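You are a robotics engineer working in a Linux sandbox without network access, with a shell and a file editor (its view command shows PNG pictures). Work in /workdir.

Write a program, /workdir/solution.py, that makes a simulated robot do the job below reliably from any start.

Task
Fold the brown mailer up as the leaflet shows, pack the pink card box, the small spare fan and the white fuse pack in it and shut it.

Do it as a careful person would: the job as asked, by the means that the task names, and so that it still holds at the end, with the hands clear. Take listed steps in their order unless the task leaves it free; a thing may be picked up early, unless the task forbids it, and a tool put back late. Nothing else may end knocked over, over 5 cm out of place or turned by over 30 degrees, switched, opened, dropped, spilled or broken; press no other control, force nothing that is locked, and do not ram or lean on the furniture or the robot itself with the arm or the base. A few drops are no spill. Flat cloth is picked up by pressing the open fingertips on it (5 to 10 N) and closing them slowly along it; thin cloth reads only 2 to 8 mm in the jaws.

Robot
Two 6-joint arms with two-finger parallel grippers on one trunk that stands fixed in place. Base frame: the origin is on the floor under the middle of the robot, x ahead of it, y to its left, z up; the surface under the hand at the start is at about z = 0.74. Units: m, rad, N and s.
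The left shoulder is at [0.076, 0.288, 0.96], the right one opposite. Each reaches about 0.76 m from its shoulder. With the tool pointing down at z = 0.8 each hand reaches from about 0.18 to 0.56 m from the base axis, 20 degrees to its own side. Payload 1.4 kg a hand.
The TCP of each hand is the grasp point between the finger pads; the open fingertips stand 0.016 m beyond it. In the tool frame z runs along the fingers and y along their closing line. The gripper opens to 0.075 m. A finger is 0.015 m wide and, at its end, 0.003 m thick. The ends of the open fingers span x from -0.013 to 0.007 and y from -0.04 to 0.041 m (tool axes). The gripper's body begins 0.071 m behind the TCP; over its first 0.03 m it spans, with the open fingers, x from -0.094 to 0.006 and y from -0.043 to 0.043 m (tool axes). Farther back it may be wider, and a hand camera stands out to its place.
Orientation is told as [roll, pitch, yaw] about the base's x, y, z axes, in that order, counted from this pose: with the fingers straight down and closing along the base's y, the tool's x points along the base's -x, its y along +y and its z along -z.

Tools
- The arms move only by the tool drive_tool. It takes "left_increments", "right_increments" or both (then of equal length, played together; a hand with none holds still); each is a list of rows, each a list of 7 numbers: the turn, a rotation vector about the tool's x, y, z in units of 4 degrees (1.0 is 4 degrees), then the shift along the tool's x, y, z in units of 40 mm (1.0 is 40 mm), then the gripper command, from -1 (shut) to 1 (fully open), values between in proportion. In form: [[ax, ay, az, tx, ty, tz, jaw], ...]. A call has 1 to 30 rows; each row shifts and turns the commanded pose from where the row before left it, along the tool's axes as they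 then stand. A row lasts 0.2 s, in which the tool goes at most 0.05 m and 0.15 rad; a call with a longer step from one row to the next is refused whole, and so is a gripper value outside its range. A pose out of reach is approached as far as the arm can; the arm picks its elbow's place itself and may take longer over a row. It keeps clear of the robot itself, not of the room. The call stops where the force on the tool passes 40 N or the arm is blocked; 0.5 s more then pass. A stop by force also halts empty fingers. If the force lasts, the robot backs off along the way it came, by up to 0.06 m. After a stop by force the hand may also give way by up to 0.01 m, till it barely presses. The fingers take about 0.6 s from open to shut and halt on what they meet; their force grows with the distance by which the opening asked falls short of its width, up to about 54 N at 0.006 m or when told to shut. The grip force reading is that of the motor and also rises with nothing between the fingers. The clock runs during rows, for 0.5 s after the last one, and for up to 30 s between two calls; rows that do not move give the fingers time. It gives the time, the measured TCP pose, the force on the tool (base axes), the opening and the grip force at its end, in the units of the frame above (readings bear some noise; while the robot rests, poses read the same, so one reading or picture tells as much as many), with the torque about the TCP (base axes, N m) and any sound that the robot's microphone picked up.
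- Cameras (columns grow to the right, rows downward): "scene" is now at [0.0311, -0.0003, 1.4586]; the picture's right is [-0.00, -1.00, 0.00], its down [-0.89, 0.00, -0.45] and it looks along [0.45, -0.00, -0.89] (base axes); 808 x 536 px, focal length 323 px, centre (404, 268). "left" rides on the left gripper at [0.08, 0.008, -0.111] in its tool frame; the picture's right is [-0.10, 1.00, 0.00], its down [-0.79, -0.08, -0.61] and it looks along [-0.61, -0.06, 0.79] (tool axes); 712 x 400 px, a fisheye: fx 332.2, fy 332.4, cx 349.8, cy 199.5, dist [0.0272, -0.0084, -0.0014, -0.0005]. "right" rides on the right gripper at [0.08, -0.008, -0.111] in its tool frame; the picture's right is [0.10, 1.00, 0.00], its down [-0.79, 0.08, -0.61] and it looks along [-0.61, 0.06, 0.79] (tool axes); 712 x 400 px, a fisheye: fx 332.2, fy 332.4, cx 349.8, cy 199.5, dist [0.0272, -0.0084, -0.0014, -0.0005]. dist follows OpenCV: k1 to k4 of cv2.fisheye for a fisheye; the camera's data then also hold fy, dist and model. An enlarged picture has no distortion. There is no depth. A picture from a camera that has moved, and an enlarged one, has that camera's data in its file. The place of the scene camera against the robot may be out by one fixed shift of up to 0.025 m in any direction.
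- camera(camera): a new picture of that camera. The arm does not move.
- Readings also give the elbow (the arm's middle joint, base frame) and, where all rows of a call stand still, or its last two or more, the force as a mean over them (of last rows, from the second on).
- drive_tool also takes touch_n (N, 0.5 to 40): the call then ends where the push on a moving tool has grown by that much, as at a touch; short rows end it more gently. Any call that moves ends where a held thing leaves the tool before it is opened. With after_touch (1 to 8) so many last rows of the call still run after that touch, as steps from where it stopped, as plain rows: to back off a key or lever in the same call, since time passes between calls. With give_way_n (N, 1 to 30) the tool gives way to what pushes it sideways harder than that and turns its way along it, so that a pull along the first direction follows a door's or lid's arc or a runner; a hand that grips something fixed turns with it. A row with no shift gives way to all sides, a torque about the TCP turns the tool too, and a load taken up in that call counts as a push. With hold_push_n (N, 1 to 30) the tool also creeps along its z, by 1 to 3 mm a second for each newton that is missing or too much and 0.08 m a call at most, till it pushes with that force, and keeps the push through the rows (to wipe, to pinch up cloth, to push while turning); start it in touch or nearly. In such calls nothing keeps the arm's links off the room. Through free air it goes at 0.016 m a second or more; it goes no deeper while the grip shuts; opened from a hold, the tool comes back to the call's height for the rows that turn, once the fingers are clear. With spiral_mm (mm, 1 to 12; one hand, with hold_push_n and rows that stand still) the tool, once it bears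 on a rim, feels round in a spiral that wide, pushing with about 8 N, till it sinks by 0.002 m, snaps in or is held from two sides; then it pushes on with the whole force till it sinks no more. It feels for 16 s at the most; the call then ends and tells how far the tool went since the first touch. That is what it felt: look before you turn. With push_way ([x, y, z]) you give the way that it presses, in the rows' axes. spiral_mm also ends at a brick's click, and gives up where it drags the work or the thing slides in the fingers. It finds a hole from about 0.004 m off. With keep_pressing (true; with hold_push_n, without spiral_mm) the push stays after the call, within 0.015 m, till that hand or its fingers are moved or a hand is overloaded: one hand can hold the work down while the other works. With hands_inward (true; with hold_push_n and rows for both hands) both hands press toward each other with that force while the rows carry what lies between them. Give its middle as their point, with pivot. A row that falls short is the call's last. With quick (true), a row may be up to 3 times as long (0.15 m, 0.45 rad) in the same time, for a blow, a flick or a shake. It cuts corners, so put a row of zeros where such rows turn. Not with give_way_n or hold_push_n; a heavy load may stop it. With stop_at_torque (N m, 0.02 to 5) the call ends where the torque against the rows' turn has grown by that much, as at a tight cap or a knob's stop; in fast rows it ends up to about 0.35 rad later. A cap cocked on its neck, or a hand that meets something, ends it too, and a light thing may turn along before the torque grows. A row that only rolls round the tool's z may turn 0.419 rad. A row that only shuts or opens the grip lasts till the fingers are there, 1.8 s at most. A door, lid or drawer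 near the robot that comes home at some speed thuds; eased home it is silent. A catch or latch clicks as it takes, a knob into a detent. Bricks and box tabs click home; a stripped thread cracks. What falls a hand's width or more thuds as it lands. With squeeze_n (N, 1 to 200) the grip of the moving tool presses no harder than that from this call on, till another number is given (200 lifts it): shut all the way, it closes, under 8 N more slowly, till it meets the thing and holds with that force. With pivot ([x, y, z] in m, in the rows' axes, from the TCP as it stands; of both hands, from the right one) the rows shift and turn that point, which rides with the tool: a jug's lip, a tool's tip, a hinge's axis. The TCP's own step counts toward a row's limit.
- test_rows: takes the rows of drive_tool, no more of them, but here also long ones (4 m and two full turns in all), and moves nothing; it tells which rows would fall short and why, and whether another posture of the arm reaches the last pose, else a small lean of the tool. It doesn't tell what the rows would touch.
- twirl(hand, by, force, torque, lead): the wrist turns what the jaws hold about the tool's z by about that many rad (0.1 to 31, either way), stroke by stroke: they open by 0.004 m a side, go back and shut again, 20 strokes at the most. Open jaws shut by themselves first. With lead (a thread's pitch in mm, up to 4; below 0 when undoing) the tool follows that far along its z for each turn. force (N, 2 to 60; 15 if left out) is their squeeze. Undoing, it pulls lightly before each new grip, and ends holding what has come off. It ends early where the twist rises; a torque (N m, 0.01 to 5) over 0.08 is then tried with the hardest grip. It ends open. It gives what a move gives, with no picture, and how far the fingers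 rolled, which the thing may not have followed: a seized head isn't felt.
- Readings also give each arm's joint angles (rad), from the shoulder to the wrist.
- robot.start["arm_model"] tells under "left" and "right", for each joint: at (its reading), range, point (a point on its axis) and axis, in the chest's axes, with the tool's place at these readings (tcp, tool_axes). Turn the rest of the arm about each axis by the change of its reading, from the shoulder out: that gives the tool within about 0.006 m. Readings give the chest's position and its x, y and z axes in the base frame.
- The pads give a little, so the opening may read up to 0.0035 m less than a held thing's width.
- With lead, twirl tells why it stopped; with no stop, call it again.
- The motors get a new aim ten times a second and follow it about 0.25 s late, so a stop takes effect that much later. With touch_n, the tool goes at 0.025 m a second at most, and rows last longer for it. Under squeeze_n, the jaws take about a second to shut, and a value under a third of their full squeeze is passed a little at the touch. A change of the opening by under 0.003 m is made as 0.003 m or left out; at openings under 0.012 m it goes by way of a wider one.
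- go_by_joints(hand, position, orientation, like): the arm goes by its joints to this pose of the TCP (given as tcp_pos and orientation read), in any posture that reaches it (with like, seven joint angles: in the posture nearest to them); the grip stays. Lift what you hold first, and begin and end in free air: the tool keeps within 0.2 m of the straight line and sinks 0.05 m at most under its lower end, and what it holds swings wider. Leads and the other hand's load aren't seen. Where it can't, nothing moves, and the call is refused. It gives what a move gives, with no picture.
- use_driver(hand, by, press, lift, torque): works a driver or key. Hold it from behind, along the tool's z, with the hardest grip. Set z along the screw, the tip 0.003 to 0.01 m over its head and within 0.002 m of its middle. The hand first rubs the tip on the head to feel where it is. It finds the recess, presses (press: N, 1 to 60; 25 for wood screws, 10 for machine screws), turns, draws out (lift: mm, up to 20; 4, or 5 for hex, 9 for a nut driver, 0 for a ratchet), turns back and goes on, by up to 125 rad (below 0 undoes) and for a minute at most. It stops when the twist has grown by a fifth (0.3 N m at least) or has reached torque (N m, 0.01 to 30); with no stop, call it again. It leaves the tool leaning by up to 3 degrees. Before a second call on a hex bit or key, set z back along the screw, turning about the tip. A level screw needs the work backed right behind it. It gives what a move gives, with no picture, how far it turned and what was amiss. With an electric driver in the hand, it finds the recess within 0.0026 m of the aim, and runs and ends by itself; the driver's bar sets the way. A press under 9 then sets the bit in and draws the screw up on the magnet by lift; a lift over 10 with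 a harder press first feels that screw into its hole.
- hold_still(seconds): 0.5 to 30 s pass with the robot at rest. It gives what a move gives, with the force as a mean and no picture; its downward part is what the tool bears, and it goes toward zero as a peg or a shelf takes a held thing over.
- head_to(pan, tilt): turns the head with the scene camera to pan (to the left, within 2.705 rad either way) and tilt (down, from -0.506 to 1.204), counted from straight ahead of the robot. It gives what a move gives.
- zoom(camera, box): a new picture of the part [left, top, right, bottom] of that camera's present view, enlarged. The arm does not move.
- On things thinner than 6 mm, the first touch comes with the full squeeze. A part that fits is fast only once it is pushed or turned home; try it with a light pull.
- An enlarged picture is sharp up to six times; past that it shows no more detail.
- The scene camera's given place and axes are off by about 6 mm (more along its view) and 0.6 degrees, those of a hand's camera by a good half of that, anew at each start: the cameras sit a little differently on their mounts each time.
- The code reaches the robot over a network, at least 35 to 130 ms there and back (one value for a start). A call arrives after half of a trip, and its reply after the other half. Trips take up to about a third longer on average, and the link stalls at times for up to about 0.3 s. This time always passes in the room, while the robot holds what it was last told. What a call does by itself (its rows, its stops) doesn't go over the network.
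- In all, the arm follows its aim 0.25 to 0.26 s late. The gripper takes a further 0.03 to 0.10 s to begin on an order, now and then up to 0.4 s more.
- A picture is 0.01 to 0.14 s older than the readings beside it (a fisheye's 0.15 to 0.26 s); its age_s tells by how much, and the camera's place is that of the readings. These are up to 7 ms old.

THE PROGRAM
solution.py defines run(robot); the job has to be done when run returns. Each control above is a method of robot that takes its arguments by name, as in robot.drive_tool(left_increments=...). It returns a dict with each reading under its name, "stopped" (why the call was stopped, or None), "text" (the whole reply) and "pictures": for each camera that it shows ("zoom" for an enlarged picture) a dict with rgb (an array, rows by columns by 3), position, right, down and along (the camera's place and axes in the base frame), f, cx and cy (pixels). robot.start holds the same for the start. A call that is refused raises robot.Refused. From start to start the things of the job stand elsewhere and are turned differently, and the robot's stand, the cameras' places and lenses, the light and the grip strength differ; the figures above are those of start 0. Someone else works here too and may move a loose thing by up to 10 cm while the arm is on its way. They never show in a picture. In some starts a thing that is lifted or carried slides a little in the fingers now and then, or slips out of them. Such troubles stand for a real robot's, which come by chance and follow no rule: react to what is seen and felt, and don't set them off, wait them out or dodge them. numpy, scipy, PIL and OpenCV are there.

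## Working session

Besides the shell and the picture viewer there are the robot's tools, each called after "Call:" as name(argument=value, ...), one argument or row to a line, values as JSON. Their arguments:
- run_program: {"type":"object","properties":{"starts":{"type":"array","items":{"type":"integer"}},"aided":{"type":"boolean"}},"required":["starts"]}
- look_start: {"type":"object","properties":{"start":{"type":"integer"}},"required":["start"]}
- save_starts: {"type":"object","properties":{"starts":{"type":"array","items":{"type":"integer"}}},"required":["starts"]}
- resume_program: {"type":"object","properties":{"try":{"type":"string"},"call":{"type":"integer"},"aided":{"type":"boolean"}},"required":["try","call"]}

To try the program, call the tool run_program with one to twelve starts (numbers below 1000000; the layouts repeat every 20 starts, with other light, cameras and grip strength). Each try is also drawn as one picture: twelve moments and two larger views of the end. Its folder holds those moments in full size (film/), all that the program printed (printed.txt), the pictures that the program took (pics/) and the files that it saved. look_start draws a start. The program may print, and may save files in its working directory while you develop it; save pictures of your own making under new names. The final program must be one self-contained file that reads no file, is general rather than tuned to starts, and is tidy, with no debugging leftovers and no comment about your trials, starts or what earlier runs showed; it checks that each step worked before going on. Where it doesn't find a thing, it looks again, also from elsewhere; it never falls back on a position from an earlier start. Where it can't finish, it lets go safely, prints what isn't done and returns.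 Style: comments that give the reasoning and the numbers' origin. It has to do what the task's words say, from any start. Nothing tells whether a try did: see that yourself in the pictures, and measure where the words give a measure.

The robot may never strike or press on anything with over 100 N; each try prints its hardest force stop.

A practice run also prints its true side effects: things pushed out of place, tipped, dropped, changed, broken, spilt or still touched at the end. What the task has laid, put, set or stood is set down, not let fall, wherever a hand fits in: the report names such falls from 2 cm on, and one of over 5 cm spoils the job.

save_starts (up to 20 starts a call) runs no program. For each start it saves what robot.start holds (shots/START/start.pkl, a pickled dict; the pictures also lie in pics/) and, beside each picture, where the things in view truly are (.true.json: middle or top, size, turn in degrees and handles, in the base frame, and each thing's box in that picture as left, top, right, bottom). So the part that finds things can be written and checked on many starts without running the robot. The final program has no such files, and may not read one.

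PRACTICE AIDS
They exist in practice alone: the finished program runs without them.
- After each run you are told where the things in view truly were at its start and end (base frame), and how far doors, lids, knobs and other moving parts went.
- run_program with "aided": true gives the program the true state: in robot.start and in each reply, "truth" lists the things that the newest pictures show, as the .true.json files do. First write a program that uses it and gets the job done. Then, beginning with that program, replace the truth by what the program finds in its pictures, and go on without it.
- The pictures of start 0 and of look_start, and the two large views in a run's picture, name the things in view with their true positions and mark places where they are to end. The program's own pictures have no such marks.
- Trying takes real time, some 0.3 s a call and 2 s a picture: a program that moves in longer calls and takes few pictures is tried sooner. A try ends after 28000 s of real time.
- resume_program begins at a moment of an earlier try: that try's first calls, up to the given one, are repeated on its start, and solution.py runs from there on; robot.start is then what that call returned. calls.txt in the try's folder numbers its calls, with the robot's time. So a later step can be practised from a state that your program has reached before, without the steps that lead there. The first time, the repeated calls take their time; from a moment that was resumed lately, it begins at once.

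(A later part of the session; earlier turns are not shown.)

```bash
cd /workdir; sed -n 270,520p src/p7_fold.py; cat src/p9_job.py
```

```text
            frame = panel(ear + 'R', front=85, back=self.angle('back'), **{ear + 'R': a})
            return dict(behind(frame, (120, 76.5 if back else -76.5), leaning_at(a/160, *leans)),
                        F=force*frame.R[:, 2], step=6)

        # The back ear may stand up to 35 behind the wall's plane, its tip 28 mm; the fingers come in behind that.
        first = dict(at(-30), p=vec(112, 100, 26)) if back else at(-18)
        name = ear + end(s)
        self.travel(hand, box, dict(backed_off(first, 60), gap=0))
        self.expect(**{name: 88})
        self.move(box, **{hand: [dict(first, step=20), *[at(a, 1) for a in np.linspace(-12, 157, 18)]]})
        self.rep(name + ' top', hand, frame=box)  #D
        self.wait(5)
        self.move(box, **{hand: [*[at(a) for a in np.linspace(147, 60, 8)], dict(by=30*UP - 70*at(60)['R'][:, 2])]})
        self.park(hand)
        self.look(back=5, lid=6)
        if self.angle(name) < 55:
            raise Trouble('an ear does not stay folded')

    def raise_flap(self, s):
        """Tips the mailer so that a finger gets under the flat side flap, and breaks the flap's first crease."""
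        hand, box, hold = worker(s), self.box.mirrored(s), self.hold
        under = on_inner_wall(20, 0)
        self.travel(hand, box, dict(p=under + (70, 0, 25), R=side_tool(60), gap=0, f=1))
        held = self.held_box().mirrored(hold.s)
        self.move(held, **{hold.hand: [dict(hold.pose(*hold.tipped), F=NO_FORCE, step=8)]})
        self.move(box, **{hand: [dict(p=under + (40, 0, 0), f=1), dict(p=under, step=10)]})
        self.move(held, **{hold.hand: [dict(hold.pose(0, hold.outward), step=6), dict(F=-12*UP)]})
        self.expect(**side_angles(s, 45, 0, 0))
        self.move(box, **{hand: [*[raising(a) for a in range(25, 86, 5)], *[raising(a, 0) for a in (70, 55, 40, 30)],
                                 dict(by=(70, 0, 0)), dict(by=(20, 0, 80))]})
        self.park(hand)
        self.look(back=5, lid=6)
        self.rep('flap')  #D
        if self.angle('outer' + end(s)) < 30:
            raise Trouble('the side flap does not stay up')

    def nudge_back_wall(self, then):
        """A side locks only while the back wall stands at 85 or more, or else the ear is in the way of its top.

        Till the first side holds it, the wall sags to about 80. A push on the wing sets it up for some 20 s.
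        """
        def at(back):
            wing = panel('wingR', back=back, lid=self.angle('lid') + 4)
            return dict(behind(wing, (119, 170), side_tool(60, 0)), gap=0, f=0, step=10)

        first = at(self.angle('back') - 12)
        self.travel('right', self.box, backed_off(first, 45))
        self.move(self.box, right=[first, at(98)])
        self.rep('nudged', 'right')  #D
        self.mailer['back'] = 89
        self.move(self.box, right=[dict(backed_off(at(96), 60), step=30), *then])

    def roll_side(self, s):
        """One finger holds the outer wall upright while the other rolls the inner wall over the ears and down."""
        hand, box = worker(s), self.box.mirrored(s)
        outer, rolled = self.angle('outer' + end(s)), self.angle('top' + end(s)) + self.angle('inner' + end(s))

        def rolling(a):
            tip = on_inner_wall(90, a, np.interp(a, (110, 160), (37, 54)))
            u, _, z = tip - (92, 0, np.interp(a, (110, 160), (31, 12)))  # from the finger on the outer wall
            return dict(p=tip, R=side_tool(np.clip(np.degrees(np.arctan2(z, -u)), 0, 60)), f=1, F=(-1, 0, -1.5),
                        gap=min(np.hypot(u, z) - 3, 70), step=6)

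        if rolled < 45:
            ways = [dict(raising(a), gap=np.interp(a, (45, 90), (0, 70))) for a in np.linspace(outer - 10, 90, 11)]
        else:
            # A flap that has sprung open again is curled, so the lower finger has to stand it up.
            ways = [dict(p=panel('outerR', outerR=a).point((119, 0, -2.9)), R=side_tool(60), f=-1, gap=75,
                         F=2*vec(-sind(a), 0, cosd(a)), step=6) for a in np.linspace(outer - 10, 90, 11)]
        before = dict(ways[0], p=ways[0]['p'] + (70, 0, 15), F=NO_FORCE, step=30)
        ways = [before, dict(ways[0], F=NO_FORCE, step=20), *ways[1:]]
        if s > 0:
            self.nudge_back_wall([dict(before, p=before['p']*(1, 1, 0) + 130*UP), before])
        else:
            self.travel(hand, box, before)
        self.expect(**side_angles(s, 89, 81, 99), otherwise=[side_angles(s, 52, 41, 64)])
        self.move(box, **{hand: ways[1:]})
        self.rep('side up')  #D
        for first, last in ((10, 90), (100, 160)):
            if last > rolled:
                self.move(box, **{hand: [rolling(a) for a in range(first, last + 1, 10) if a > rolled - 25]})
                self.rep(f'roll {last}')  #D
        self.move(box, **{hand: [dict(p=(91, 0, 12), R=side_tool(0), gap=26, f=-1, F=-2.5*UP, step=4)]})
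        self.seat_tab(hand, box)

    def clicked(self):
        return any('click' in sound for sound in self.sounds)

    def seat_tab(self, hand, box):
        """Pinches the double wall low down and lets the fingers drag it downward, so that its tab enters the slot."""
        # It takes up to 28 N to bring the walls together (9.6 mm). The outer finger has to slide in the drag, though,
        # so the jaws then let go for a moment and close again lightly.
        self.move(box, dict(squeeze_n=36), **{hand: [dict(p=(85, 0, 17), gap=-5, f=0, F=NO_FORCE, n=9)]})
        self.rep(f'squeeze {NOW["grip"]}', hand, frame=box)  #D
        self.move(box, **{hand: [dict(gap=14, n=3)]})
        self.move(box, dict(squeeze_n=10), **{hand: [dict(gap=-5, n=7)]})
        self.rep(f'light {NOW["grip"]}', hand, frame=box)  #D
        # Under a steady push the pads creep along the card. At about 30 N the arm would count as blocked.
        for force, rows in ((12, 5), (16, 3), (20, 3), (21, 15), (22, 15), (23, 25)):
            if not self.clicked():
                self.move(box, **{hand: [dict(F=-force*UP, n=rows)]})
                self.rep(f'drag {force} {NOW["grip"]}', hand, frame=box)  #D
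        self.move(box, **{hand: [dict(F=NO_FORCE), dict(gap=26, n=4), dict(p=(85, -15, 90))]})
        self.park(hand)
        self.look(back=4, lid=6)

    def seat_again(self, s):
        """For a double wall that stands although its tab has not clicked."""
        hand, above = worker(s), dict(p=(85, -15, 95), R=side_tool(0), gap=30, f=0)
        if s > 0:
            self.nudge_back_wall([dict(above, p=(140, -15, 125), step=30), above])
        else:
            self.travel(hand, self.box.mirrored(s), above)
        self.move(self.box.mirrored(s), **{hand: [dict(p=(85, 0, 15), step=10)]})
        self.expect(otherwise=[side_angles(s, 52, 41, 64)])
        self.seat_tab(hand, self.box.mirrored(s))

    def fold_side(self, s):
        """Ears first, then the wall. For the left side, the finished right wall serves as the handle."""
        self.take(front_hold() if s > 0 else side_hold())
        self.carry(*((vec(465, 40, -100), 25, 15) if s > 0 else (vec(460, -60, -81), 12)))
        self.press_down(self.hold.outward)
        for ear in ('back_ear', 'front_ear'):
            if self.angle(ear + end(s)) < 55:
                self.fold_ear(s, ear)
        self.mark('ears' + end(s))  #D
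        self.sounds.clear()
        if self.angle('outer' + end(s)) < 30:
            self.raise_flap(s)
        self.mark('flap' + end(s))  #D
        if self.angle('outer' + end(s)) < 80:
            self.roll_side(s)
        if self.angle('outer' + end(s)) > 80 and not self.clicked():
            self.seat_again(s)
        if self.angle('outer' + end(s)) < 80 or not self.clicked():
            raise Trouble('the side wall did not click into its slot')

    def fold_wing(self, s):
        """Closed fingers push a wing round to 156. The lid gives way to them, and they allow for that."""
        self.take(front_hold(s))
        self.carry(vec(455, 10*s, -90 - 18*s))
        self.press_down(0)
        hand, box, lid, name = worker(s), self.box.mirrored(s), self.angle('lid'), 'wing' + end(s)

        def at(a):
            frame = panel('wingR', back=89, lid=np.interp(a, (0, 15, 70, 130), (lid, -3, -3, -20)), wingR=a)
            return dict(behind(frame, (119, 164.4), leaning_at(a/160, (-6, 74, 88), (-46, 50, -5))), step=6)

        self.travel(hand, box, dict(backed_off(at(-30), 60), gap=0))
        self.expect(**{name: 90}, otherwise=[{name: 50}])
        self.move(box, **{hand: [at(-30), at(0)]})
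        self.sweep(hand, box, at, (0, 30, 60, 90, 120, 140, 156), 1.5, 4)
        self.wait(5)
        self.move(box, **{hand: [*[dict(at(a), F=NO_FORCE) for a in np.linspace(146, 60, 8)],
                                 dict(by=20*UP - 70*at(60)['R'][:, 2])]})
        self.park(hand)
        self.look(lid=8)
        if self.angle(name) < 78:
            raise Trouble('a wing does not stay folded')

    def crease_tuck(self):
        """Pinches the tuck and folds it to 124, from where it springs back to 68; then tilts the lid forward."""
        self.take(front_hold())
        self.carry(vec(465, 0, -131))
        self.release('left')
        self.look(lid=6, tuck=10)
        box = self.box

        def at(lid, tuck, force=NO_FORCE):
            return dict(across(panel('tuck', back=89, lid=lid, tuck=tuck), (26, 234.1), 60), F=force, step=8)

        first = at(self.angle('lid'), self.angle('tuck'))
        self.travel('right', box, dict(backed_off(first, 55), gap=60))
        self.confirm()
        self.pinch('right', box, first, 60, (0.8, 5), 'tuck', dict(squeeze_n=200))
        self.expect(lid=12, tuck=68, otherwise=[dict(lid=-20, tuck=40)])
        # The push downward keeps the box in its place.
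        for a0, a1 in ((0, 30), (40, 90), (96, 124)):
            self.move(box, right=[at(np.interp(a, (50, 124), (-18, -34)), a,
                                     (0, np.interp(a, (0, 20, 124), (0, -0.5, -1.5)), -5))
                                  for a in np.linspace(a0, a1, 6)])
            self.rep(f'tuck {a1}')  #D
        self.wait(5)
        self.move(box, right=[at(lid, tuck, (0, -1, -3.5))
                              for lid, tuck in ((-25, 105), (-10, 85), (0, 70), (15, 60), (25, 55), (36, 50))])
        self.rep('lid preset')  #D
        self.wait(3)
        self.move(box, right=[at(12, 66)])
        self.release('right', 40)
        self.look()
        if self.angle('tuck') < 55:
            raise Trouble('the tuck does not stay bent')

    def shut_lid(self):
        """The jaws straddle the ridge between lid and tuck. One finger brings the lid down while the other
        bends the tuck in, so that it passes behind the front wall; then the first one presses the lid home.
        """
        def straddle(lid, tuck, on_lid=0, on_tuck=0):
            angles = dict(back=90.5, lid=lid, tuck=tuck)
            a = panel('lid', **angles).point((15, 180, -CARD/2))
            b = panel('tuck', **angles).point((15, 255, -CARD/2))
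            y = (b - a)/np.linalg.norm(b - a)
            inward = np.cross((1, 0, 0), y)
            return dict(p=b + 1.5*y - 6.3*sind(32)*inward, R=axes(cosd(32)*inward - (sind(32), 0, 0), y=y), f=1,
                        gap=np.linalg.norm(b - a) - 1, step=6,
                        F=-on_lid*vec(0, cosd(lid), sind(lid)) - on_tuck*vec(0, cosd(lid + tuck), sind(lid + tuck)))

        def press(lid, line, gap, force):
            y = vec(0, -sind(line), cosd(line))
            return dict(p=panel('lid', back=90.5, lid=lid).point((15, 182, -CARD/2 - 3)) - 4*UP, f=-1, gap=gap, step=5,
                        R=axes(cosd(32)*np.cross((1, 0, 0), y) - (sind(32), 0, 0), y=y),
                        F=-force*vec(0, cosd(lid), sind(lid)))

        lid, tuck = self.angle('lid'), self.angle('tuck')
        first = straddle(lid, tuck)
        first['gap'] += 4
        self.travel('right', self.box, dict(first, p=first['p'] + 45*vec(0, cosd(lid + 36), sind(lid + 36))))
        self.confirm()
        box, offset = self.box, np.zeros(3)
        self.move(box, right=[first])
        # Lid, tuck and the forces on them, which just make their creases give. Each stage makes up for the last's lag.
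        for stage in ([(lid + 8, tuck, 0.6, 0.2), (28, tuck, 1.2, 0.3), (38, tuck + 3, 1.3, 0.3)],
                      [(39, 85, 0.8, 1), (40, 95, 0.9, 1.4)], [(41, 106, 1.1, 1.8), (42, 116, 1.4, 2.1)],
                      [(47, 116, 1.5, 2), (52, 116, 1.5, 2)], [(56, 116, 1.5, 2), (60, 116, 1.5, 2)],
                      [(64, 115, 1.5, 2), (68, 113, 1.5, 1.8)]):
            ways = [straddle(*values) for values in stage]
            self.move(box, right=[dict(way, p=way['p'] + offset) for way in ways])
            offset = np.clip(offset + 0.8*(ways[-1]['p'] - box.local(self.arms['right'].tip(1))), -10, 10)
            self.rep(f'lid {np.array(stage[-1][:2])} {np.round(offset)}')  #D
        self.move(box, right=[press(71, 116, 42, 2), press(77, 102, 52, 2.5)])
        self.move(box, right=[press(83, 92, 58, 2.5), press(88, 85, 58, 3), press(91, 85, 58, 6)])
        self.rep('pressed', 'right', f=-1)  #D
        self.wait(10)
        self.move(box, right=[dict(F=NO_FORCE), dict(by=(20, 0, 70), step=10)])
        # Had the tuck come down outside the front wall, the lid would spring back to 53.
        self.expect(lid=90, tuck=90, otherwise=[dict(lid=53, tuck=70)])
        self.park()
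        self.look()
        # From above, a lid that is a little ajar looks shut; from the side its edge stands out against the table.
        self.travel('right', self.box, dict(p=(60, 0, 150), R=leaning(0, 20), gap=75))
        state, sure, found = fit_mailer(self.hand_view('right')[0], {**self.mailer, 'lid': min(self.angle('lid'), 78)},
                                        dict(x=5, y=5, yaw=2, lid=15))
        self.seen(0, state, sure, found)  #D
        self.park()


# ----------------------------------------------------------------------------------------- the job

class Job(Packer):
    def __init__(self, robot):
        super().__init__(robot)
        self.hold, self.troubles, self.covered = None, [], 0

    def steps(self):
        return [('look round and calibrate the arms', self.calibrate),
                ('move the things out of the way', self.clear_the_middle),
                ('fold the front wall', self.fold_front),
                ('crease the back wall', self.crease_back),
                ('fold the back wall', self.fold_back),
                ('fold the right side', lambda: self.fold_side(1)),
                ('fold the left side', lambda: self.fold_side(-1)),
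                *[(f'pack the {item.name}', lambda item=item: self.pack(item)) for item in self.items],
                ('fold the left wing', lambda: self.fold_wing(-1)),
                ('fold the right wing', lambda: self.fold_wing(1)),
                ('bend the tuck', self.crease_tuck),
                ('shut the lid', self.shut_lid)]

    def let_go(self, hand):
        """Sets down what the hand carries, lets go of what it holds and takes it away."""
        arm = self.arms[hand]
        if self.carried and self.carried[1] == hand:
            (_, _, span, lean), self.carried = self.carried, None
            if arm.opening > 20:
                drop = arm.tip()[2] - TABLE - item_grip(span, lean)['p'][2]
                self.move(WORLD, **{hand: [dict(by=-drop*UP, step=6), dict(gap=min(arm.opening + 8, 75), n=5)]})
        if np.linalg.norm(arm.tip() - self.parked(hand)['p']) > 25:
            self.release(hand, min(arm.opening + 25, 75) if arm.opening > 0.8 else 0)

    def attempt(self, action, *arguments):
        try:
            action(*arguments)
        except (Trouble, self.robot.Refused) as trouble:
            self.troubles.append(trouble)
            self.rep(f'TROUBLE {trouble}', 'left', 'right'); say([f'{f.name}:{f.lineno}' for f in traceback.extract_tb(trouble.__traceback__)])  #D
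            return False
        return True

    def do(self, first=0):
        steps = self.steps()
        for i, (name, step) in enumerate(steps):
            if i < first: continue  #D
            say('==', i, name)  #D
            for tries_left in (2, 1, 0):
                if self.attempt(step):
                    break
                if STOP: return  #D
                reason = self.troubles[-1]
                # The hand that holds the mailer goes last.
                for hand in sorted(SIDE, key=lambda hand: bool(self.hold) and self.hold.hand == hand):
                    self.attempt(self.let_go, hand)
                if not tries_left:
                    print(f'Stopped because {reason}. Not done:', ', '.join(name for name, _ in steps[i:]))
                    return
            self.mark(f's{i + 1}')  #D
            if i + 1 >= LAST: return  #D
```

```bash
cd /workdir; cat src/p8_pack.py; cat off.py t1.py t2.py t5.py ed.py lg.sh
```

```text
# ----------------------------------------------------------------------------------------- packing

PACKING = vec(465, -20, -90)  # here both hands reach into the tray
ASIDE = 330  # beyond this |y| a thing is out of the way of the blank and of the hands that fold it


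def item_grip(span, lean, height=0):
    """In a thing's own frame: the lowest corner of the fingertips stays 3 mm over what it lies on."""
    return dict(p=(3 + 6.5*abs(sind(lean)) + height)*UP, R=leaning(span, lean))


class Packer(Folder):
    def arm_spheres(self):
        return np.vstack([arm.spheres() for arm in self.arms.values()])

    def find(self, item):
        item.pose = None
        for view in self.views():
            pose = search_item(view, item, self.arm_spheres())
            if pose is not None:
                item.pose = fit_item(self.close_up(vec(*pose[:2], TABLE), 70) if view is self.scene else view,
                                     item, pose)
                if item.pose is not None:
                    self.found(item)  #D
                    return self.park()
        raise Trouble(f'the {item.name} was not found')

    def contents(self):
        """The area (mm²) that things cover in the tray, as far as the front wall lets the scene camera see it."""
        view = self.close_up(self.box.origin, 90)
        floor = np.stack(np.meshgrid(np.arange(-78., 79), np.arange(-18., 48), CARD + Item.HEIGHT), -1)[:, :, 0]
        return (view.sample(view.card, view.project(self.box.point(floor))) < 0.5).sum()

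    def ease(self, item, hand, span, lean, frame, height, solids=()):
        """How easily a hand holds a thing there and that far above: the least of its joints' play and its room."""
        arm, grip = self.arms[hand], item_grip(span, lean)
        tip, R = frame.point(grip['p']), frame.R @ grip['R']
        spare = min(arm.reach(tip + h*UP, R) for h in (0, height))
        if spare < 0.025:
            return -1
        others = [other.solid() for other in self.items if other is not item and other.pose is not None]
        room = clearance(arm.spheres((tip - 16*R[:, 2], R, 75)), [STAND, *self.table.solids()[2:], *others, *solids])
        return min(spare, 0.4, (room - 4)/40)

    def packing_grasp(self, item, pose, box):
        """The best (ease, hand, span, lean) for taking a thing from this pose into the tray."""
        def ease(hand, span, lean):
            return min(self.ease(item, hand, span, lean, on_table(*pose), 60, walls),
                       self.ease(item, hand, span, lean, box.times(item.place(span)), 85)) - 0.001*abs(lean)

        walls = mailer_solids({**self.mailer, **dict(zip(('x', 'y', 'yaw'), flat_pose(box)))}) if self.angle('back') else []
        return max((ease(*grasp), *grasp) for grasp in itertools.product(SIDE, item.spans, item.leans))

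    def pick(self, item, hand, span, lean):
        """Takes a last look from close by, grips with 10 N, which dents nothing, and lifts by 27 mm."""
        gap = min(item.width(span)/cosd(wrap(span, 90)) + 30, 75)
        self.travel(hand, on_table(*item.pose), dict(item_grip(span, lean, 55), gap=gap))
        view, _ = self.hand_view(hand)
        pose = fit_item(view, item, item.pose)
        self.found(item, pose)  #D
        if pose is None or np.linalg.norm(pose[:2] - item.pose[:2]) > 12:
            raise Trouble(f'the {item.name} is no longer where it was')
        at = on_table(*pose)
        self.move(at, dict(squeeze_n=10), **{hand: [dict(item_grip(span, lean, 25), step=10), dict(n=2),
                                                    dict(item_grip(span, lean), step=6), dict(gap=-5, n=8)]})
        item.pose, self.carried = None, (item, hand, span, lean)
        self.move(at, **{hand: [dict(item_grip(span, lean, 27), step=7)]})
        self.check_grip()

    def check_grip(self):
        item, hand, span, _ = self.carried
        self.rep('grip ' + item.colour, hand)  #D
        if not -5 < self.arms[hand].opening - item.width(span) < 3:
            raise Trouble(f'the {item.name} is not in the jaws')

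    def set_down(self, frame, opening, aside=(0, 0, 0)):
        """Lowers what is carried onto the frame's origin, opens the jaws by a little and rises."""
        item, hand, span, lean = self.carried
        self.check_grip()
        grip = item_grip(span, lean)
        self.move(frame, **{hand: [dict(grip, p=grip['p'] + aside + 5*UP, step=7),
                                   dict(p=grip['p'] - 0.5*UP, step=3), dict(n=2)]})
        self.check_grip()
        self.carried = None
        self.move(frame, **{hand: [dict(gap=min(item.width(span) + opening, 75), n=5)]})
        self.move(frame, dict(squeeze_n=200), **{hand: [dict(by=40*UP, step=8), dict(by=40*UP, step=14)]})

    def set_aside(self, item):
        """Moves a thing to a bare spot beside the work, from where it can be packed later."""
        hand = 'left' if item.pose[1] > 0 else 'right'
        # A card box far off, with its length across the arm, is gripped askew and turns straight in the jaws.
        spans = (0, 90, 180, 270) if max(item.size) < 60 else np.add.outer(item.spans, (0, 20, -20, 35, -35)).ravel()
        grasps = sorted(((self.ease(item, hand, span, lean, on_table(*item.pose), 55)
                          - 0.002*lean - 0.005*abs(wrap(span, 90)), span, lean)
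                         for span in spans for lean in (0, 15, 28, 38, 48)), reverse=True)
        bare = Table(self.overview()).bare | (np.linalg.norm(MAP[..., :2] - item.pose[:2], axis=2) < item.radius + 15)
        room = CELL*cv2.distanceTransform(bare.astype('u1'), cv2.DIST_L2, 5)
        spots = MAP[::4, ::4][(room[::4, ::4] > item.radius + 12) & (SIDE[hand]*MAP[::4, ::4, 1] > ASIDE + 15)]
        spots = sorted(spots, key=lambda spot: np.linalg.norm(spot[:2] - (410, SIDE[hand]*ASIDE)))
        others = [other.pose[:2] for other in self.items if other is not item and other.pose is not None]
        spots = [spot for spot in spots if all(np.linalg.norm(spot[:2] - other) > 100 for other in others)]
        for (_, span, lean), spot in itertools.product(grasps[:3], spots[:150:3]):
            straight = span - wrap(span, 90)
            pose = vec(*spot[:2], 180 - straight)
            if min(self.ease(item, hand, span, lean, on_table(*item.pose), 55),
                   self.ease(item, hand, straight, lean, on_table(*pose), 80),
                   self.packing_grasp(item, pose, on_table(*PACKING))[0] - 0.05) > 0:
                break
        else:
            raise Trouble(f'there is no way to move the {item.name} aside')
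        say('   aside', item.colour, item.pose, '->', pose, span, lean)  #D
        self.pick(item, hand, span, lean)
        self.carried = (item, hand, straight, lean)
        self.travel(hand, on_table(*pose), item_grip(straight, lean, 27))
        self.set_down(on_table(*pose), 24)
        item.pose = pose
        self.park(hand)

    def clear_the_middle(self):
        self.look()
        for item in self.items:
            self.find(item)
        for item in sorted(self.items, key=lambda item: -abs(item.pose[1])):
            if abs(item.pose[1]) < ASIDE:
                self.set_aside(item)

    def pack(self, item):
        self.look()
        if self.distance_to(PACKING) > 25:
            self.take(front_hold())
            self.carry(PACKING)
        if self.hold:
            self.release(self.hold.hand)
        # An earlier try may have ended with the thing in the tray.
        if not self.has_arrived(item):
            self.put_in(item)
            if not self.has_arrived(item):
                raise Trouble(f'the {item.name} is not in the mailer')

    def has_arrived(self, item):
        """Whether more of the tray's floor is covered than before; two thirds of a thing are in sight there."""
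        covered = self.contents()
        say('   covered', self.covered, covered, 'share', round((covered - self.covered)/np.prod(item.size), 2))  #D
        if covered - self.covered < 0.35*np.prod(item.size):
            return False
        self.covered, item.pose = covered, None
        return True

    def put_in(self, item):
        self.find(item)
        if self.packing_grasp(item, item.pose, self.box)[0] < 0:
            self.set_aside(item)
        _, hand, span, lean = self.packing_grasp(item, item.pose, self.box)
        self.pick(item, hand, span, lean)

        def place(*at):
            return self.box.times(item.place(span, *at))

        # It is carried low as far as the tray's side, so that it would not fall far if it slipped.
        self.travel(hand, place(-SIDE[hand]*165, -30), item_grip(span, lean, 27))
        self.check_grip()
        self.confirm()
        self.move(place(-SIDE[hand]*165, -30), **{hand: [
            dict(item_grip(span, lean, 78), step=12), dict(item_grip(span, lean, 78), frame=place(item.u, -10), step=14),
            dict(item_grip(span, lean, 70), frame=place(), step=8)]})
        # The outer two come down 3 mm nearer to the side walls, clear of the card box in the middle.
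        self.set_down(place(), 6, rz(span - item.bearing) @ (3*np.sign(item.u)*(abs(item.u) > 20), 0, 0))
        self.move(self.box, **{hand: [dict(by=(0, -30, 20))]})
        self.park(hand)
        self.look()
        self.found(item)  #D

# offline harness: the program with a kinematic stand-in for the robot
import glob,json,subprocess
exec(''.join(open(f).read() for f in sorted(glob.glob('src/p[1-9]*.py'))+['src/dev.py']))
LAY=pickle.load(open('lay.pkl','rb'))
def say(*a): print(*a)
def load(f):
    p={k:np.array(v) if isinstance(v,list) else v for k,v in json.load(open(f[:-4]+'.json')).items()}; p['rgb']=cv2.imread(f)[...,::-1].copy(); return p
def overlay(view,solids,im=None,col=(255,0,0)):
    im=view.rgb.copy() if im is None else im
    for p,f in solids:
        n=len(p.corners)//2
        for C in (p.corners[:n],p.corners[n:])[:1+(p.offsets[-1]>3)]:
            Q=f.point(np.vstack([np.linspace(a,b,5) for a,b in zip(C,np.roll(C,-1,0))]))
            cv2.polylines(im,[np.round(view.project(Q).clip(-2000,2000)*16).astype('i4')],True,col,1,cv2.LINE_AA,4)
    return im
def montage(ims,n=3,s=0.6,name='pics/a.png'):
    W,H=int(808*s),int(536*s); o=[]
    for a in ims:
        k=min(W/a.shape[1],H/a.shape[0]); a=cv2.resize(a,None,fx=k,fy=k,interpolation=cv2.INTER_AREA); z=np.zeros((H,W,3),'u1'); z[:min(H,a.shape[0]),:min(W,a.shape[1])]=a[:H,:W]; o.append(z)
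    while len(o)%n: o.append(o[0]*0)
    cv2.imwrite(name,np.vstack([np.hstack(o[i:i+n]) for i in range(0,len(o),n)])[...,::-1])
def fit_mailer(v,st,sp): return {**st,'lid':90},{},None
class Fake:
    Refused=ZeroDivisionError
    def __init__(s,n): s.start=pickle.load(open(f'shots/{n}/start.pkl','rb')); s.calls=0; s.rows=0
def fake_table(edge,left=475,right=516,leaflet=420):
    t=Table.__new__(Table); t.edge=edge; t.ends=dict(left=left,right=right); t.leaflet=block((edge+leaflet,1200),(-200,200),(TABLE,1100))
    t.bare=((MAP[...,0]>edge)&(MAP[...,0]<edge+leaflet)&(MAP[...,1]<left)&(MAP[...,1]>-right)).astype('u1'); return t
class Dry(Job):
    def __init__(s,n,edge=None):
        Job.__init__(s,Fake(n)); L=LAY[n]; s.mailer=dict(L['blank']); s.table=fake_table(edge or L['edge']); s.quiet=True; s.worst={}; s.tag=''
        for it in s.items: it.pose=vec(*L['items'].get(it.name,(500,-280,10)))
    def drive(s,paths,options=None):
        for h,p in paths.items():
            a=s.arms[h]; a.rows(p); a.measured=a.sent=a.goal; a.opening=a.gap if a.gap>=0 else s.carried[0].width(s.carried[2]) if s.carried else 9 if s.mailer.get('outerR',0)>80 and h=='right' and not s.mailer.get('wingL') and not s.mailer.get('outerL') else 2; a.lag=a.lag*0
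        s.robot.calls+=1; s.robot.rows+=len(p); s.sounds.append('click'); return dict(text='',stopped=None)
    def wait(s,t): s.robot.rows+=5*t
    def look(s,**k): s.robot.rows+=25; s.doubts=[]
    def find(s,item): pass
    def has_arrived(s,item): return item.pose is None
    def seen(s,*a): pass
    def rep(s,*a,**k):
        s.tag=a[0]
        if not s.quiet: print(a[0])
    def mark(s,n): pass
    def found(s,*a): pass
    def hand_view(s,h): return None,None
    def overview(s): return None
    def check(s,paths):
        n=max(map(len,paths.values()))
        for k in sorted(set(list(range(0,n,3))+[n-1])):
            S={h:s.arms[h].spheres(paths[h][k] if h in paths else None) for h in SIDE}
            v=dict(hands=clearance(S['left'],(),S['right']),stand=min(clearance(a,[STAND]) for a in S.values()),walls=min(clearance(a,s.table.solids()[2:]) for a in S.values()))
            if not paths[list(paths)[0]][k] is None: v.update({'q'+h[0]:100*s.arms[h].spare(*paths[h][k][:2]) for h in paths})
            for a,b in v.items(): s.worst[a]=min(s.worst.get(a,(999,'')),(b,s.tag))
    def show(s): o=' '.join(f'{k}:{v:.0f}@{t}' for k,(v,t) in sorted(s.worst.items(),key=lambda e:e[1][0])[:4]); s.worst={}; return o
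def from_mark(run,mark):
    """A Dry job in the state of a checkpoint."""
    global CK
    d=glob.glob(f'runs/{run}*')[0]; c=Dry(int(d.split('start')[1])%20); CK=base64.b64encode(zlib.compress(open(f'{d}/ck_{mark}.pkl','rb').read())); c.resume()
    c.table.bare=fake_table(c.table.edge).bare
    return c
from off import *
import off
def go(n):
    c=Dry(n); tab=c.table
    def T(view):
        t=fake_table(tab.edge)
        for p,f in mailer_solids(c.mailer)+[i.solid() for i in c.items if i.pose is not None]:
            t.bare[p.distance(f,(MAP+1.4*UP).reshape(-1,3)).reshape(MAP.shape[:2])<0]=0
        return t
    class TT(Table):
        def __new__(cls,view=None): return T(view) if view is None and busy else object.__new__(cls)
    off.fit_item=lambda v,i,p:p
    off.Table=lambda v:(setattr(off,'Table',Table),T(v),setattr(off,'Table',fn))[1]; fn=off.Table
    for name,step in c.steps()[1:]:
        t=time.time(); r=c.robot.rows
        try: step()
        except Trouble as e: print(n,name,'TROUBLE',e,traceback.format_exc().split('\n')[3::3]); break
        print(n,name,round(time.time()-t),round((c.robot.rows-r)*.2),c.show())
    off.Table=Table
for n in map(int,sys.argv[1:]): go(n)
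from off import *
import off
off.say=lambda *a:LOG.append(a)
rng=np.random.default_rng(int(sys.argv[1]))
for n in range(int(sys.argv[2])):
    LOG=[]; c=Dry(n%20)
    if n>=20 or int(sys.argv[1]):
        e=rng.choice([250,300,350,400]); c.table=fake_table(e,leaflet=rng.uniform(390,460)); yaw=rng.uniform(-180,180); p=blank_pose((e+rng.uniform(150,200)-(e-250)*.2,rng.uniform(-150,120)),yaw); c.mailer=dict(zip(('x','y','yaw'),p))
    for it,p in zip(c.items,((410,-350,0),(410,350,0),(410,-455,90))):
        it.pose=vec(*p)
        while clearance(np.array([[*it.pose[:2],TABLE,45]]),mailer_solids(c.mailer))<0: it.pose[1]*=1.05
    t=time.time(); p0=flat_pose(c.box); e=c.table.edge
    least,most=max(e-50,231),max(e-10,240)
    def there():
        x,y,_=c.box.point((50,-115,0)); return least<x<most and abs(y+50)<45 and abs(flat_pose(c.box)[2]+87)<6
    try: c.slide_blank(vec((least+most)/2+112,0,-87),there); r='ok'
    except Trouble as x: r=str(x)
    print(n,e,p0,r,sum('stroke' in a[0] for a in LOG),round(time.time()-t),[a[1:] for a in LOG if 'CLOSE' in a[0]],flat_pose(c.box) if r!='ok' else '',flush=True)
from off import *
import off
off.say=lambda *a:0
CS=[from_mark(f'078_start{s}','s12') for s in (0,2,3,4,5,6,9,10)]
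def which(a,p,R):
    q=a.solve(p,R)-a.offset; m=np.r_[q-LIMITS[:,0],LIMITS[:,1]-q,2.58*(0.9975-np.cos((q[2]-STRAIGHT)/2))]; k=m.argmin()
    return m[k],('reach' if k==12 else f'q{k%6+1}'+'-+'[k//6])
def tuck_at(lid,tuck,u=26,sl=60): return across(panel('tuck',back=89,lid=lid,tuck=tuck),(u,234.1),sl)
def straddle(lid,tuck,sl=32):
    angles=dict(back=90.5,lid=lid,tuck=tuck); a=panel('lid',**angles).point((15,180,-CARD/2)); b=panel('tuck',**angles).point((15,255,-CARD/2))
    y=(b-a)/np.linalg.norm(b-a); inward=np.cross((1,0,0),y)
    return dict(p=b+1.5*y-6.3*sind(sl)*inward,R=axes(cosd(sl)*inward-(sind(sl),0,0),y=y),f=1,gap=np.linalg.norm(b-a)-1)
def press(lid,line,gap,sl=32):
    y=vec(0,-sind(line),cosd(line))
    return dict(p=panel('lid',back=90.5,lid=lid).point((15,182,-CARD/2-3))-4*UP,f=-1,gap=gap,R=axes(cosd(sl)*np.cross((1,0,0),y)-(sind(sl),0,0),y=y))
def ev(ways,pose):
    box=on_table(*pose); o=[]
    for n,w in ways:
        R=box.R@w['R']; p=box.point(w['p'])-R@tip_offset(w.get('f',0),w.get('gap',0))
        m=min(which(c.arms['right'],p,R) for c in CS); o.append((m[0],n+':'+m[1]))
    return o
def W1(sl=60,back=55): return [('pre-24',backed_off(tuck_at(-24,-4,sl=sl),back)),('pre-18',backed_off(tuck_at(-18,0,sl=sl),back)),('grip-24',tuck_at(-24,-4,sl=sl)),*[(f't{a}',tuck_at(np.interp(a,(50,124),(-18,-34)),a,sl=sl)) for a in (30,60,90,124)],*[(f'l{l}',tuck_at(l,t,sl=sl)) for l,t in ((0,70),(36,50),(12,66))]]
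def pre(l,t,sl=32): w=straddle(l,t,sl); return dict(w,p=w['p']+45*vec(0,cosd(l+36),sind(l+36)))
def W2(sl=32): return [('spre0',pre(0,73,sl)),('spre15',pre(15,60,sl)),('s0',straddle(0,73,sl)),*[(f's{l}/{t}',straddle(l,t,sl)) for l,t in ((38,73),(42,116),(68,113))],('p71',press(71,116,42,sl)),('p91',press(91,85,58,sl))]
def show(o): return ' '.join(f'{n}={m:.2f}' for m,n in o)
if __name__=='__main__':
    print(show(ev(W1(),(462,2,-131)))); print(show(ev(W2(),(456,10,-131))))
    for name,W in (('tuck',W1()),('shut',W2())):
        R=sorted(((min(ev(W,p)),p) for p in itertools.product((420,440,460,480,500),(-60,-30,0,30,60),(-110,-120,-130,-140,-150))),reverse=True)
        for m,p in R[:5]: print(name,p,round(m[0],2),m[1])
def sub(f,a,b):
    s=open(f).read(); assert s.count(a)==1,(f,a,s.count(a)); open(f,'w').write(s.replace(a,b))
def cut(f,a,z,b):
    s=open(f).read(); i=s.index(a); j=len(s) if z is None else s.index(z,i); open(f,'w').write(s[:i]+b+s[j:])
K,M,S,O,C,L,F,P,J,D=['src/'+n for n in ('p1_kin.py','p2_model.py','p3_see.py','p4_motion.py','p5_cell.py','p6_slide.py','p7_fold.py','p8_pack.py','p9_job.py','dev.py')]
# sh lg.sh RUN_start [from-pattern]
grep -v -e '   search' -e '   fit' -e ' lag \[' runs/$1/log.txt | cut -c1-${W:-210} | sed -n "/${2:-.}/,\$p"
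```

```bash
cd /workdir; cat src/p2_model.py | head -0; cat src/p3_see.py; ls runs | tail -30
```

```text
# ------------------------------------------------------------------------------------------ seeing

CELL = 3.0
MAP = np.stack(np.meshgrid(np.arange(-60, 1000, CELL), np.arange(-750, 750, CELL), TABLE, indexing='ij'), -1)[:, :, 0]


def told_camera(picture):
    R = Rotation.from_matrix(np.c_[picture['right'], picture['down'], picture['along']]).as_matrix()
    return Frame(1000*np.array(picture['position']), R)


class View:
    """A picture with its camera.

    'warm', (R - B)/(R + B), hardly changes with light or shade: it is about -0.32 on the blue table,
    0.21 on the card and near 0 on whatever is grey or white. 'tone' is the same but goes to 0 on black.
    """

    def __init__(self, picture, camera):
        self.camera, self.dist = camera, picture.get('dist')
        self.focal = vec(picture['f'], picture.get('fy', picture['f']))
        self.centre = vec(picture['cx'], picture['cy']) - 0.5*(self.dist is None)
        R, G, B = cv2.split(cv2.GaussianBlur(picture['rgb'].astype('f4'), (0, 0), 0.8))
        self.rgb = picture['rgb']  #D
        self.size = vec(*R.shape[::-1])
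        self.warm, green = (R - B)/(R + B + 10), (2*G - R - B)/(R + 2*G + B + 20)
        light = np.median((R + B)[self.warm < -0.24]) if (self.warm < -0.24).any() else 180
        self.tone = (R - B)/(np.maximum(R + B, 0.8*light) + 10)
        self.blue = (self.warm < -0.17) & (R + B > 0.3*light)
        self.card = (self.warm > 0.11) & (green > -0.04) & (R + B > 30)
        self.colours = dict(pink=(green < -0.05) & (self.warm > 0) & (R + B > 0.7*light),
                            white=(abs(self.warm) < 0.09) & (abs(green) < 0.035) & (R + B > 1.4*light),
                            black=(R + B < 0.55*light) & (abs(self.tone) < 0.08))

    def project(self, points, camera=None):
        p = (camera or self.camera).local(points)
        if self.dist is None:
            return self.centre + self.focal*p[..., :2]/np.maximum(p[..., 2:], 1)
        r = np.hypot(p[..., 0], p[..., 1]) + 1e-9
        t = np.arctan2(r, p[..., 2])
        bent = t*np.polyval([*self.dist[::-1], 1], np.minimum(t, 1.3)**2)
        return self.centre + self.focal*p[..., :2]*(bent/r)[..., None]

    def sample(self, image, uv):
        uv = uv.astype('f4')
        return cv2.remap(image.astype('f4'), uv[..., 0], uv[..., 1], cv2.INTER_LINEAR)

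    def from_above(self, image, height=0):
        """The image laid onto a level plane at that height over the table, on the grid MAP."""
        return self.sample(image, self.project(MAP + height*UP))

    def silhouette(self, solids):
        mask = np.zeros(self.warm.shape, 'u1')
        for plate, frame in solids:
            uv = self.project(frame.point(plate.corners)).clip(-4000, 4000)
            cv2.fillConvexPoly(mask, cv2.convexHull(np.round(16*uv).astype('i4')), 1, shift=4)
        return mask


def edge_points(solids):
    return np.vstack([frame.point(plate.points) for plate, frame in solids])


def fit_outline(view, image, least, place, x, spread, reaches):
    """Least squares on the places where a model's outline meets the blue table.

    place(x) gives the solids and the camera; x is drawn toward its first value within spread. The
    image is above 'least' on the model. Each pass looks 'reach' pixels across the outline. Returns x,
    its information matrix, and which of the outline's points in the picture were found.
    """
    first = x = vec(*x)
    spread = vec(*spread)
    for reach_px in reaches:
        solids, camera = place(x)
        points, eye = edge_points(solids), camera.origin

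        def hidden(at):
            return np.any([plate.hit(frame, eye, at) for plate, frame in solids], 0)

        # A point of an edge is on the outline if a ray just beside it misses every plate.
        side = np.cross(np.vstack([plate.ways @ frame.R.T for plate, frame in solids]), points - eye)
        side /= np.linalg.norm(side, axis=1)[:, None] + 1e-9
        side[hidden(points + 2*side)] *= -1
        uv = view.project(points, camera)
        use = ~hidden(points + 2*side) & ~hidden(points + 0.3*side) & ((uv > 4) & (uv < view.size - 5)).all(1)
        if use.sum() < 8:
            return first, np.diag(spread**-2), np.zeros(1, bool)
        points, side, uv = points[use], side[use], uv[use]
        along = view.project(points + 1e-3*np.cross(points - eye, side), camera) - uv
        across = along[:, ::-1]*(1, -1)/np.linalg.norm(along, axis=1)[:, None]
        across *= np.sign((across*(view.project(points + side, camera) - uv)).sum(1))[:, None]
        steps = np.arange(-reach_px - 3, reach_px + 3.1, 0.5)
        line = view.sample(image, uv[:, None] + across[:, None]*steps[:, None])
        inside, outside, drop = line[:, :-10], line[:, 10:], line[:, 3:-7] - line[:, 7:-3]
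        good = (inside > least) & (outside < -0.17) & (inside - outside > 0.14) & (drop > 0.05)
        i, k = np.arange(len(uv)), 1 + np.argmax((drop*good/(1 + 0.5*(steps[5:-5]/reach_px)**2))[:, 1:-1], 1)
        good, a, b, c = good[i, k], drop[i, k - 1], drop[i, k], drop[i, k + 1]
        found = steps[k + 5] + 0.5*np.clip(0.5*(a - c)/np.minimum(a - 2*b + c, -1e-6), -1, 1)
        J = np.zeros((len(uv), len(x)))
        for j, h in enumerate(np.diag(1e-3*spread)):
            moved, moved_camera = place(x + h)
            J[:, j] = ((view.project(edge_points(moved)[use], moved_camera) - uv)*across).sum(1)/h[j]
        step = np.zeros(len(x))
        for scale in np.geomspace(reach_px, max(reach_px/4, 1.2), 8):
            # Points that disagree by more than the scale lose their weight.
            weight = good/(1 + ((found - J @ step)/scale)**2)**2/scale**2
            information = J.T @ (J*weight[:, None]) + np.diag(spread**-2)
            step = np.linalg.solve(information, J.T @ (weight*found) + (first - x)/spread**2)
        x = x + step
    return x, information, good & (abs(found - J @ step) < 1.5)


def fit_camera(view, state, spread):
    """Where the camera truly stood, from the outline of the mailer; spread is (mm, rad)."""
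    solids = mailer_solids(state)
    x, information, found = fit_outline(view, view.warm, 0.08, lambda x: (solids, view.camera.nudged(x)),
                                        np.zeros(6), np.repeat(spread, 3), (24, 14, 8, 4, 3))
    return view.camera.nudged(x), information, found


def fit_mailer(view, state, spread):
    """The state that fits best, varying only what spread names, and how well each value is now known."""
    def full(x):
        return {**state, **dict(zip(spread, x))}

    x, information, found = fit_outline(view, view.warm, 0.08, lambda x: (mailer_solids(full(x)), view.camera),
                                        [state.get(k, 0) for k in spread], spread.values(), (40, 22, 12, 7, 4, 3))
    return full(x), dict(zip(spread, np.diag(np.linalg.inv(information))**0.5)), found


def misfit(view, state, table):
    """The area (mm²) where the table shows though the mailer should be there, or card though it should not."""
    box = on_table(state['x'], state['y'], state['yaw'])
    pixel = view.camera.local(box.origin)[2]/view.focal[0]
    mask = view.silhouette(mailer_solids(state))
    outside = cv2.distanceTransform(1 - mask, cv2.DIST_L2, 3)*pixel
    inside = cv2.distanceTransform(mask, cv2.DIST_L2, 3)*pixel
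    # The floor and the leaflet's drawings are brownish too, so stray card counts only against the table's top.
    top = view.silhouette([block((table.edge + 8, 900), (-450, 450), (TABLE - 1, TABLE))]) > view.silhouette([table.leaflet])
    wrong = view.blue & (inside > 3) | view.card & top & (outside > 3) & (outside < 80)
    return cv2.morphologyEx(wrong.astype('u1'), cv2.MORPH_OPEN, np.ones((3, 3), 'u1')).sum()*pixel**2


def stencil(polygons):
    """Convex polygons (x, y about the origin) drawn on MAP's grid, with the origin in the middle."""
    n = int(max(abs(p).max() for p in polygons)/CELL) + 6
    image = np.zeros((2*n + 1, 2*n + 1), 'u1')
    for p in polygons:
        cv2.fillConvexPoly(image, cv2.convexHull(np.round(16*(n + p[:, ::-1]/CELL)).astype('i4')), 1, shift=4)
    return image.astype('f4')


def summed(image, kernel):
    return cv2.filter2D(image, -1, kernel, borderType=cv2.BORDER_CONSTANT)


def best_match(score, yaws, near=None, within=np.inf):
    """The pose (x, y, yaw) at which the map score(yaw) is highest, and its value there."""
    too_far = 0 if near is None else 1e6*(np.linalg.norm(MAP[..., :2] - near[:2], axis=2) > within)
    best = (None, -np.inf)
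    for yaw in yaws:
        total = score(yaw) - too_far
        i = np.unravel_index(np.argmax(total), total.shape)
        if total[i] > best[1]:
            best = (vec(*MAP[i][:2], yaw), total[i])
    return best


def search_mailer(view, state, turned, within):
    """A rough pose near the given one, by matching the shadow that the mailer would throw from the camera."""
    image, eye, at = view.from_above(view.card*1. - view.blue), view.camera.origin, vec(state['x'], state['y'])

    def score(yaw):
        rays = [frame.point(plate.corners) - eye for plate, frame in mailer_solids({**state, 'yaw': yaw})]
        kernel = stencil([(eye + r*(TABLE - eye[2])/r[:, 2:])[:, :2] - at for r in rays])
        return summed(image, kernel)/kernel.sum()

    (x, y, yaw), share = best_match(score, state['yaw'] + np.arange(-turned, turned + 1, 4), at, within)
    return {**state, 'x': x, 'y': y, 'yaw': wrap(yaw)}, share


def search_item(view, item, spheres, near=None, within=np.inf):
    """A rough pose of a thing, or None: a patch of its colour and size with blue or card round it.

    Parts of the arms are black and white too, so what their spheres hide is left out.
    """
    own, ground = view.from_above(view.colours[item.colour], 12), view.from_above(view.blue | view.card, 12)
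    eye = view.camera.origin
    for *centre, radius in spheres[spheres[:, 2] < eye[2] - 60]:
        k = (TABLE + 12 - eye[2])/(centre[2] - eye[2])
        row, column = ((eye + k*(centre - eye) - MAP[0, 0])[:2]/CELL).astype(int).tolist()
        cv2.circle(own, (column, row), int(k*(radius + 4)/CELL), 0, -1)

    def score(yaw):
        inner, outer = (stencil([rectangle(*np.add(item.size, d)) @ rz(yaw)[:2, :2].T]) for d in (-4, 30))
        rim = outer - cv2.erode(outer, np.ones((5, 5), 'u1'))
        # Labels and the fan's hub cover up to half of the top, so that much of the colour is enough.
        return np.minimum.reduce([np.minimum(summed(own, inner)/inner.sum()*4, 1),
                                  1 - summed(ground, inner)/inner.sum(), summed(ground, rim)/rim.sum()*1.2]) \
            + 0.2*summed(own - ground, inner)/inner.sum()

    pose, value = best_match(score, range(0, 180, 10), near, within)
    say('   search', item.colour, pose, round(value, 2))  #D
    return pose if value > 0.75 else None


def fit_item(view, item, pose):
    """Its exact pose from its outline, or None if too little of that is found."""
    image = np.where(view.card, -0.3, view.tone)  # the card counts as table here
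    pose, _, found = fit_outline(view, image, -0.1, lambda x: ([item.solid(x)], view.camera),
                                 pose, (10, 10, 12), (20, 12, 7, 4, 3))
    say('   fit', item.colour, pose, round(found.mean(), 2))  #D
    return pose if found.mean() > 0.4 else None


class Table:
    """Its near edge (x), its ends (|y|), where its top is bare, and the leaflet that stands on it."""

    def __init__(self, view):
        x, y, square = MAP[:, 0, 0], MAP[0, :, 1], np.ones((5, 5), 'u1')
        self.bare = cv2.morphologyEx((view.from_above(view.blue) > 0.5).astype('u1'), cv2.MORPH_OPEN, square)
        seen = self.bare.sum(0)*CELL > 60
        if seen.sum()*CELL < 400:
            raise Trouble('the table is not in sight')
        self.ends = {'right': -y[seen][0], 'left': y[seen][-1]}
        # The blank may cover the edge over a stretch, so the edge is where the blue begins soonest.
        begins = x[self.bare.argmax(0)[seen]] - CELL/2
        self.edge = np.median(begins[begins < np.percentile(begins, 15) + 10])
        paper = (view.from_above(view.colours['white']) > 0.5) & (x > self.edge + 280)[:, None] & (abs(y) < 450)
        _, labels, stats, _ = cv2.connectedComponentsWithStats(
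            cv2.morphologyEx(paper.astype('u1'), cv2.MORPH_CLOSE, square))
        # Laid onto the table, the leaflet's picture begins at its foot and covers all that lies under it.
        wide = np.isin(labels, 1 + np.flatnonzero(stats[1:, cv2.CC_STAT_WIDTH]*CELL > 150))
        self.leaflet = prism(cv2.approxPolyDP(cv2.convexHull(MAP[wide][:, :2].astype('f4')), 4, True)[:, 0],
                             TABLE, 1100) if wide.any() else block((self.edge + 400, 1200), (-750, 750), (TABLE, 1100))

    def solids(self):
        """A wall may stand close to either end."""
        walls = [block((-200, 1200), SIDE[hand]*vec(end + 20, 1200), (0, 2000)) for hand, end in self.ends.items()]
        return [STAND, block((self.edge, 1200), (-750, 750), (TABLE - 40, TABLE + 5)), self.leaflet, *walls]


065_start12
066_start12
067_start12
068_start12
069_start0
070_start0
071_start12
072_start12
073_start12
074_start12
075_start12
076_start12
077_start12
078_start0
078_start1
078_start10
078_start11
078_start2
078_start3
078_start4
078_start5
078_start6
078_start7
078_start8
078_start9
079_start2
080_start7
081_start7
082_start7
083_start7
```

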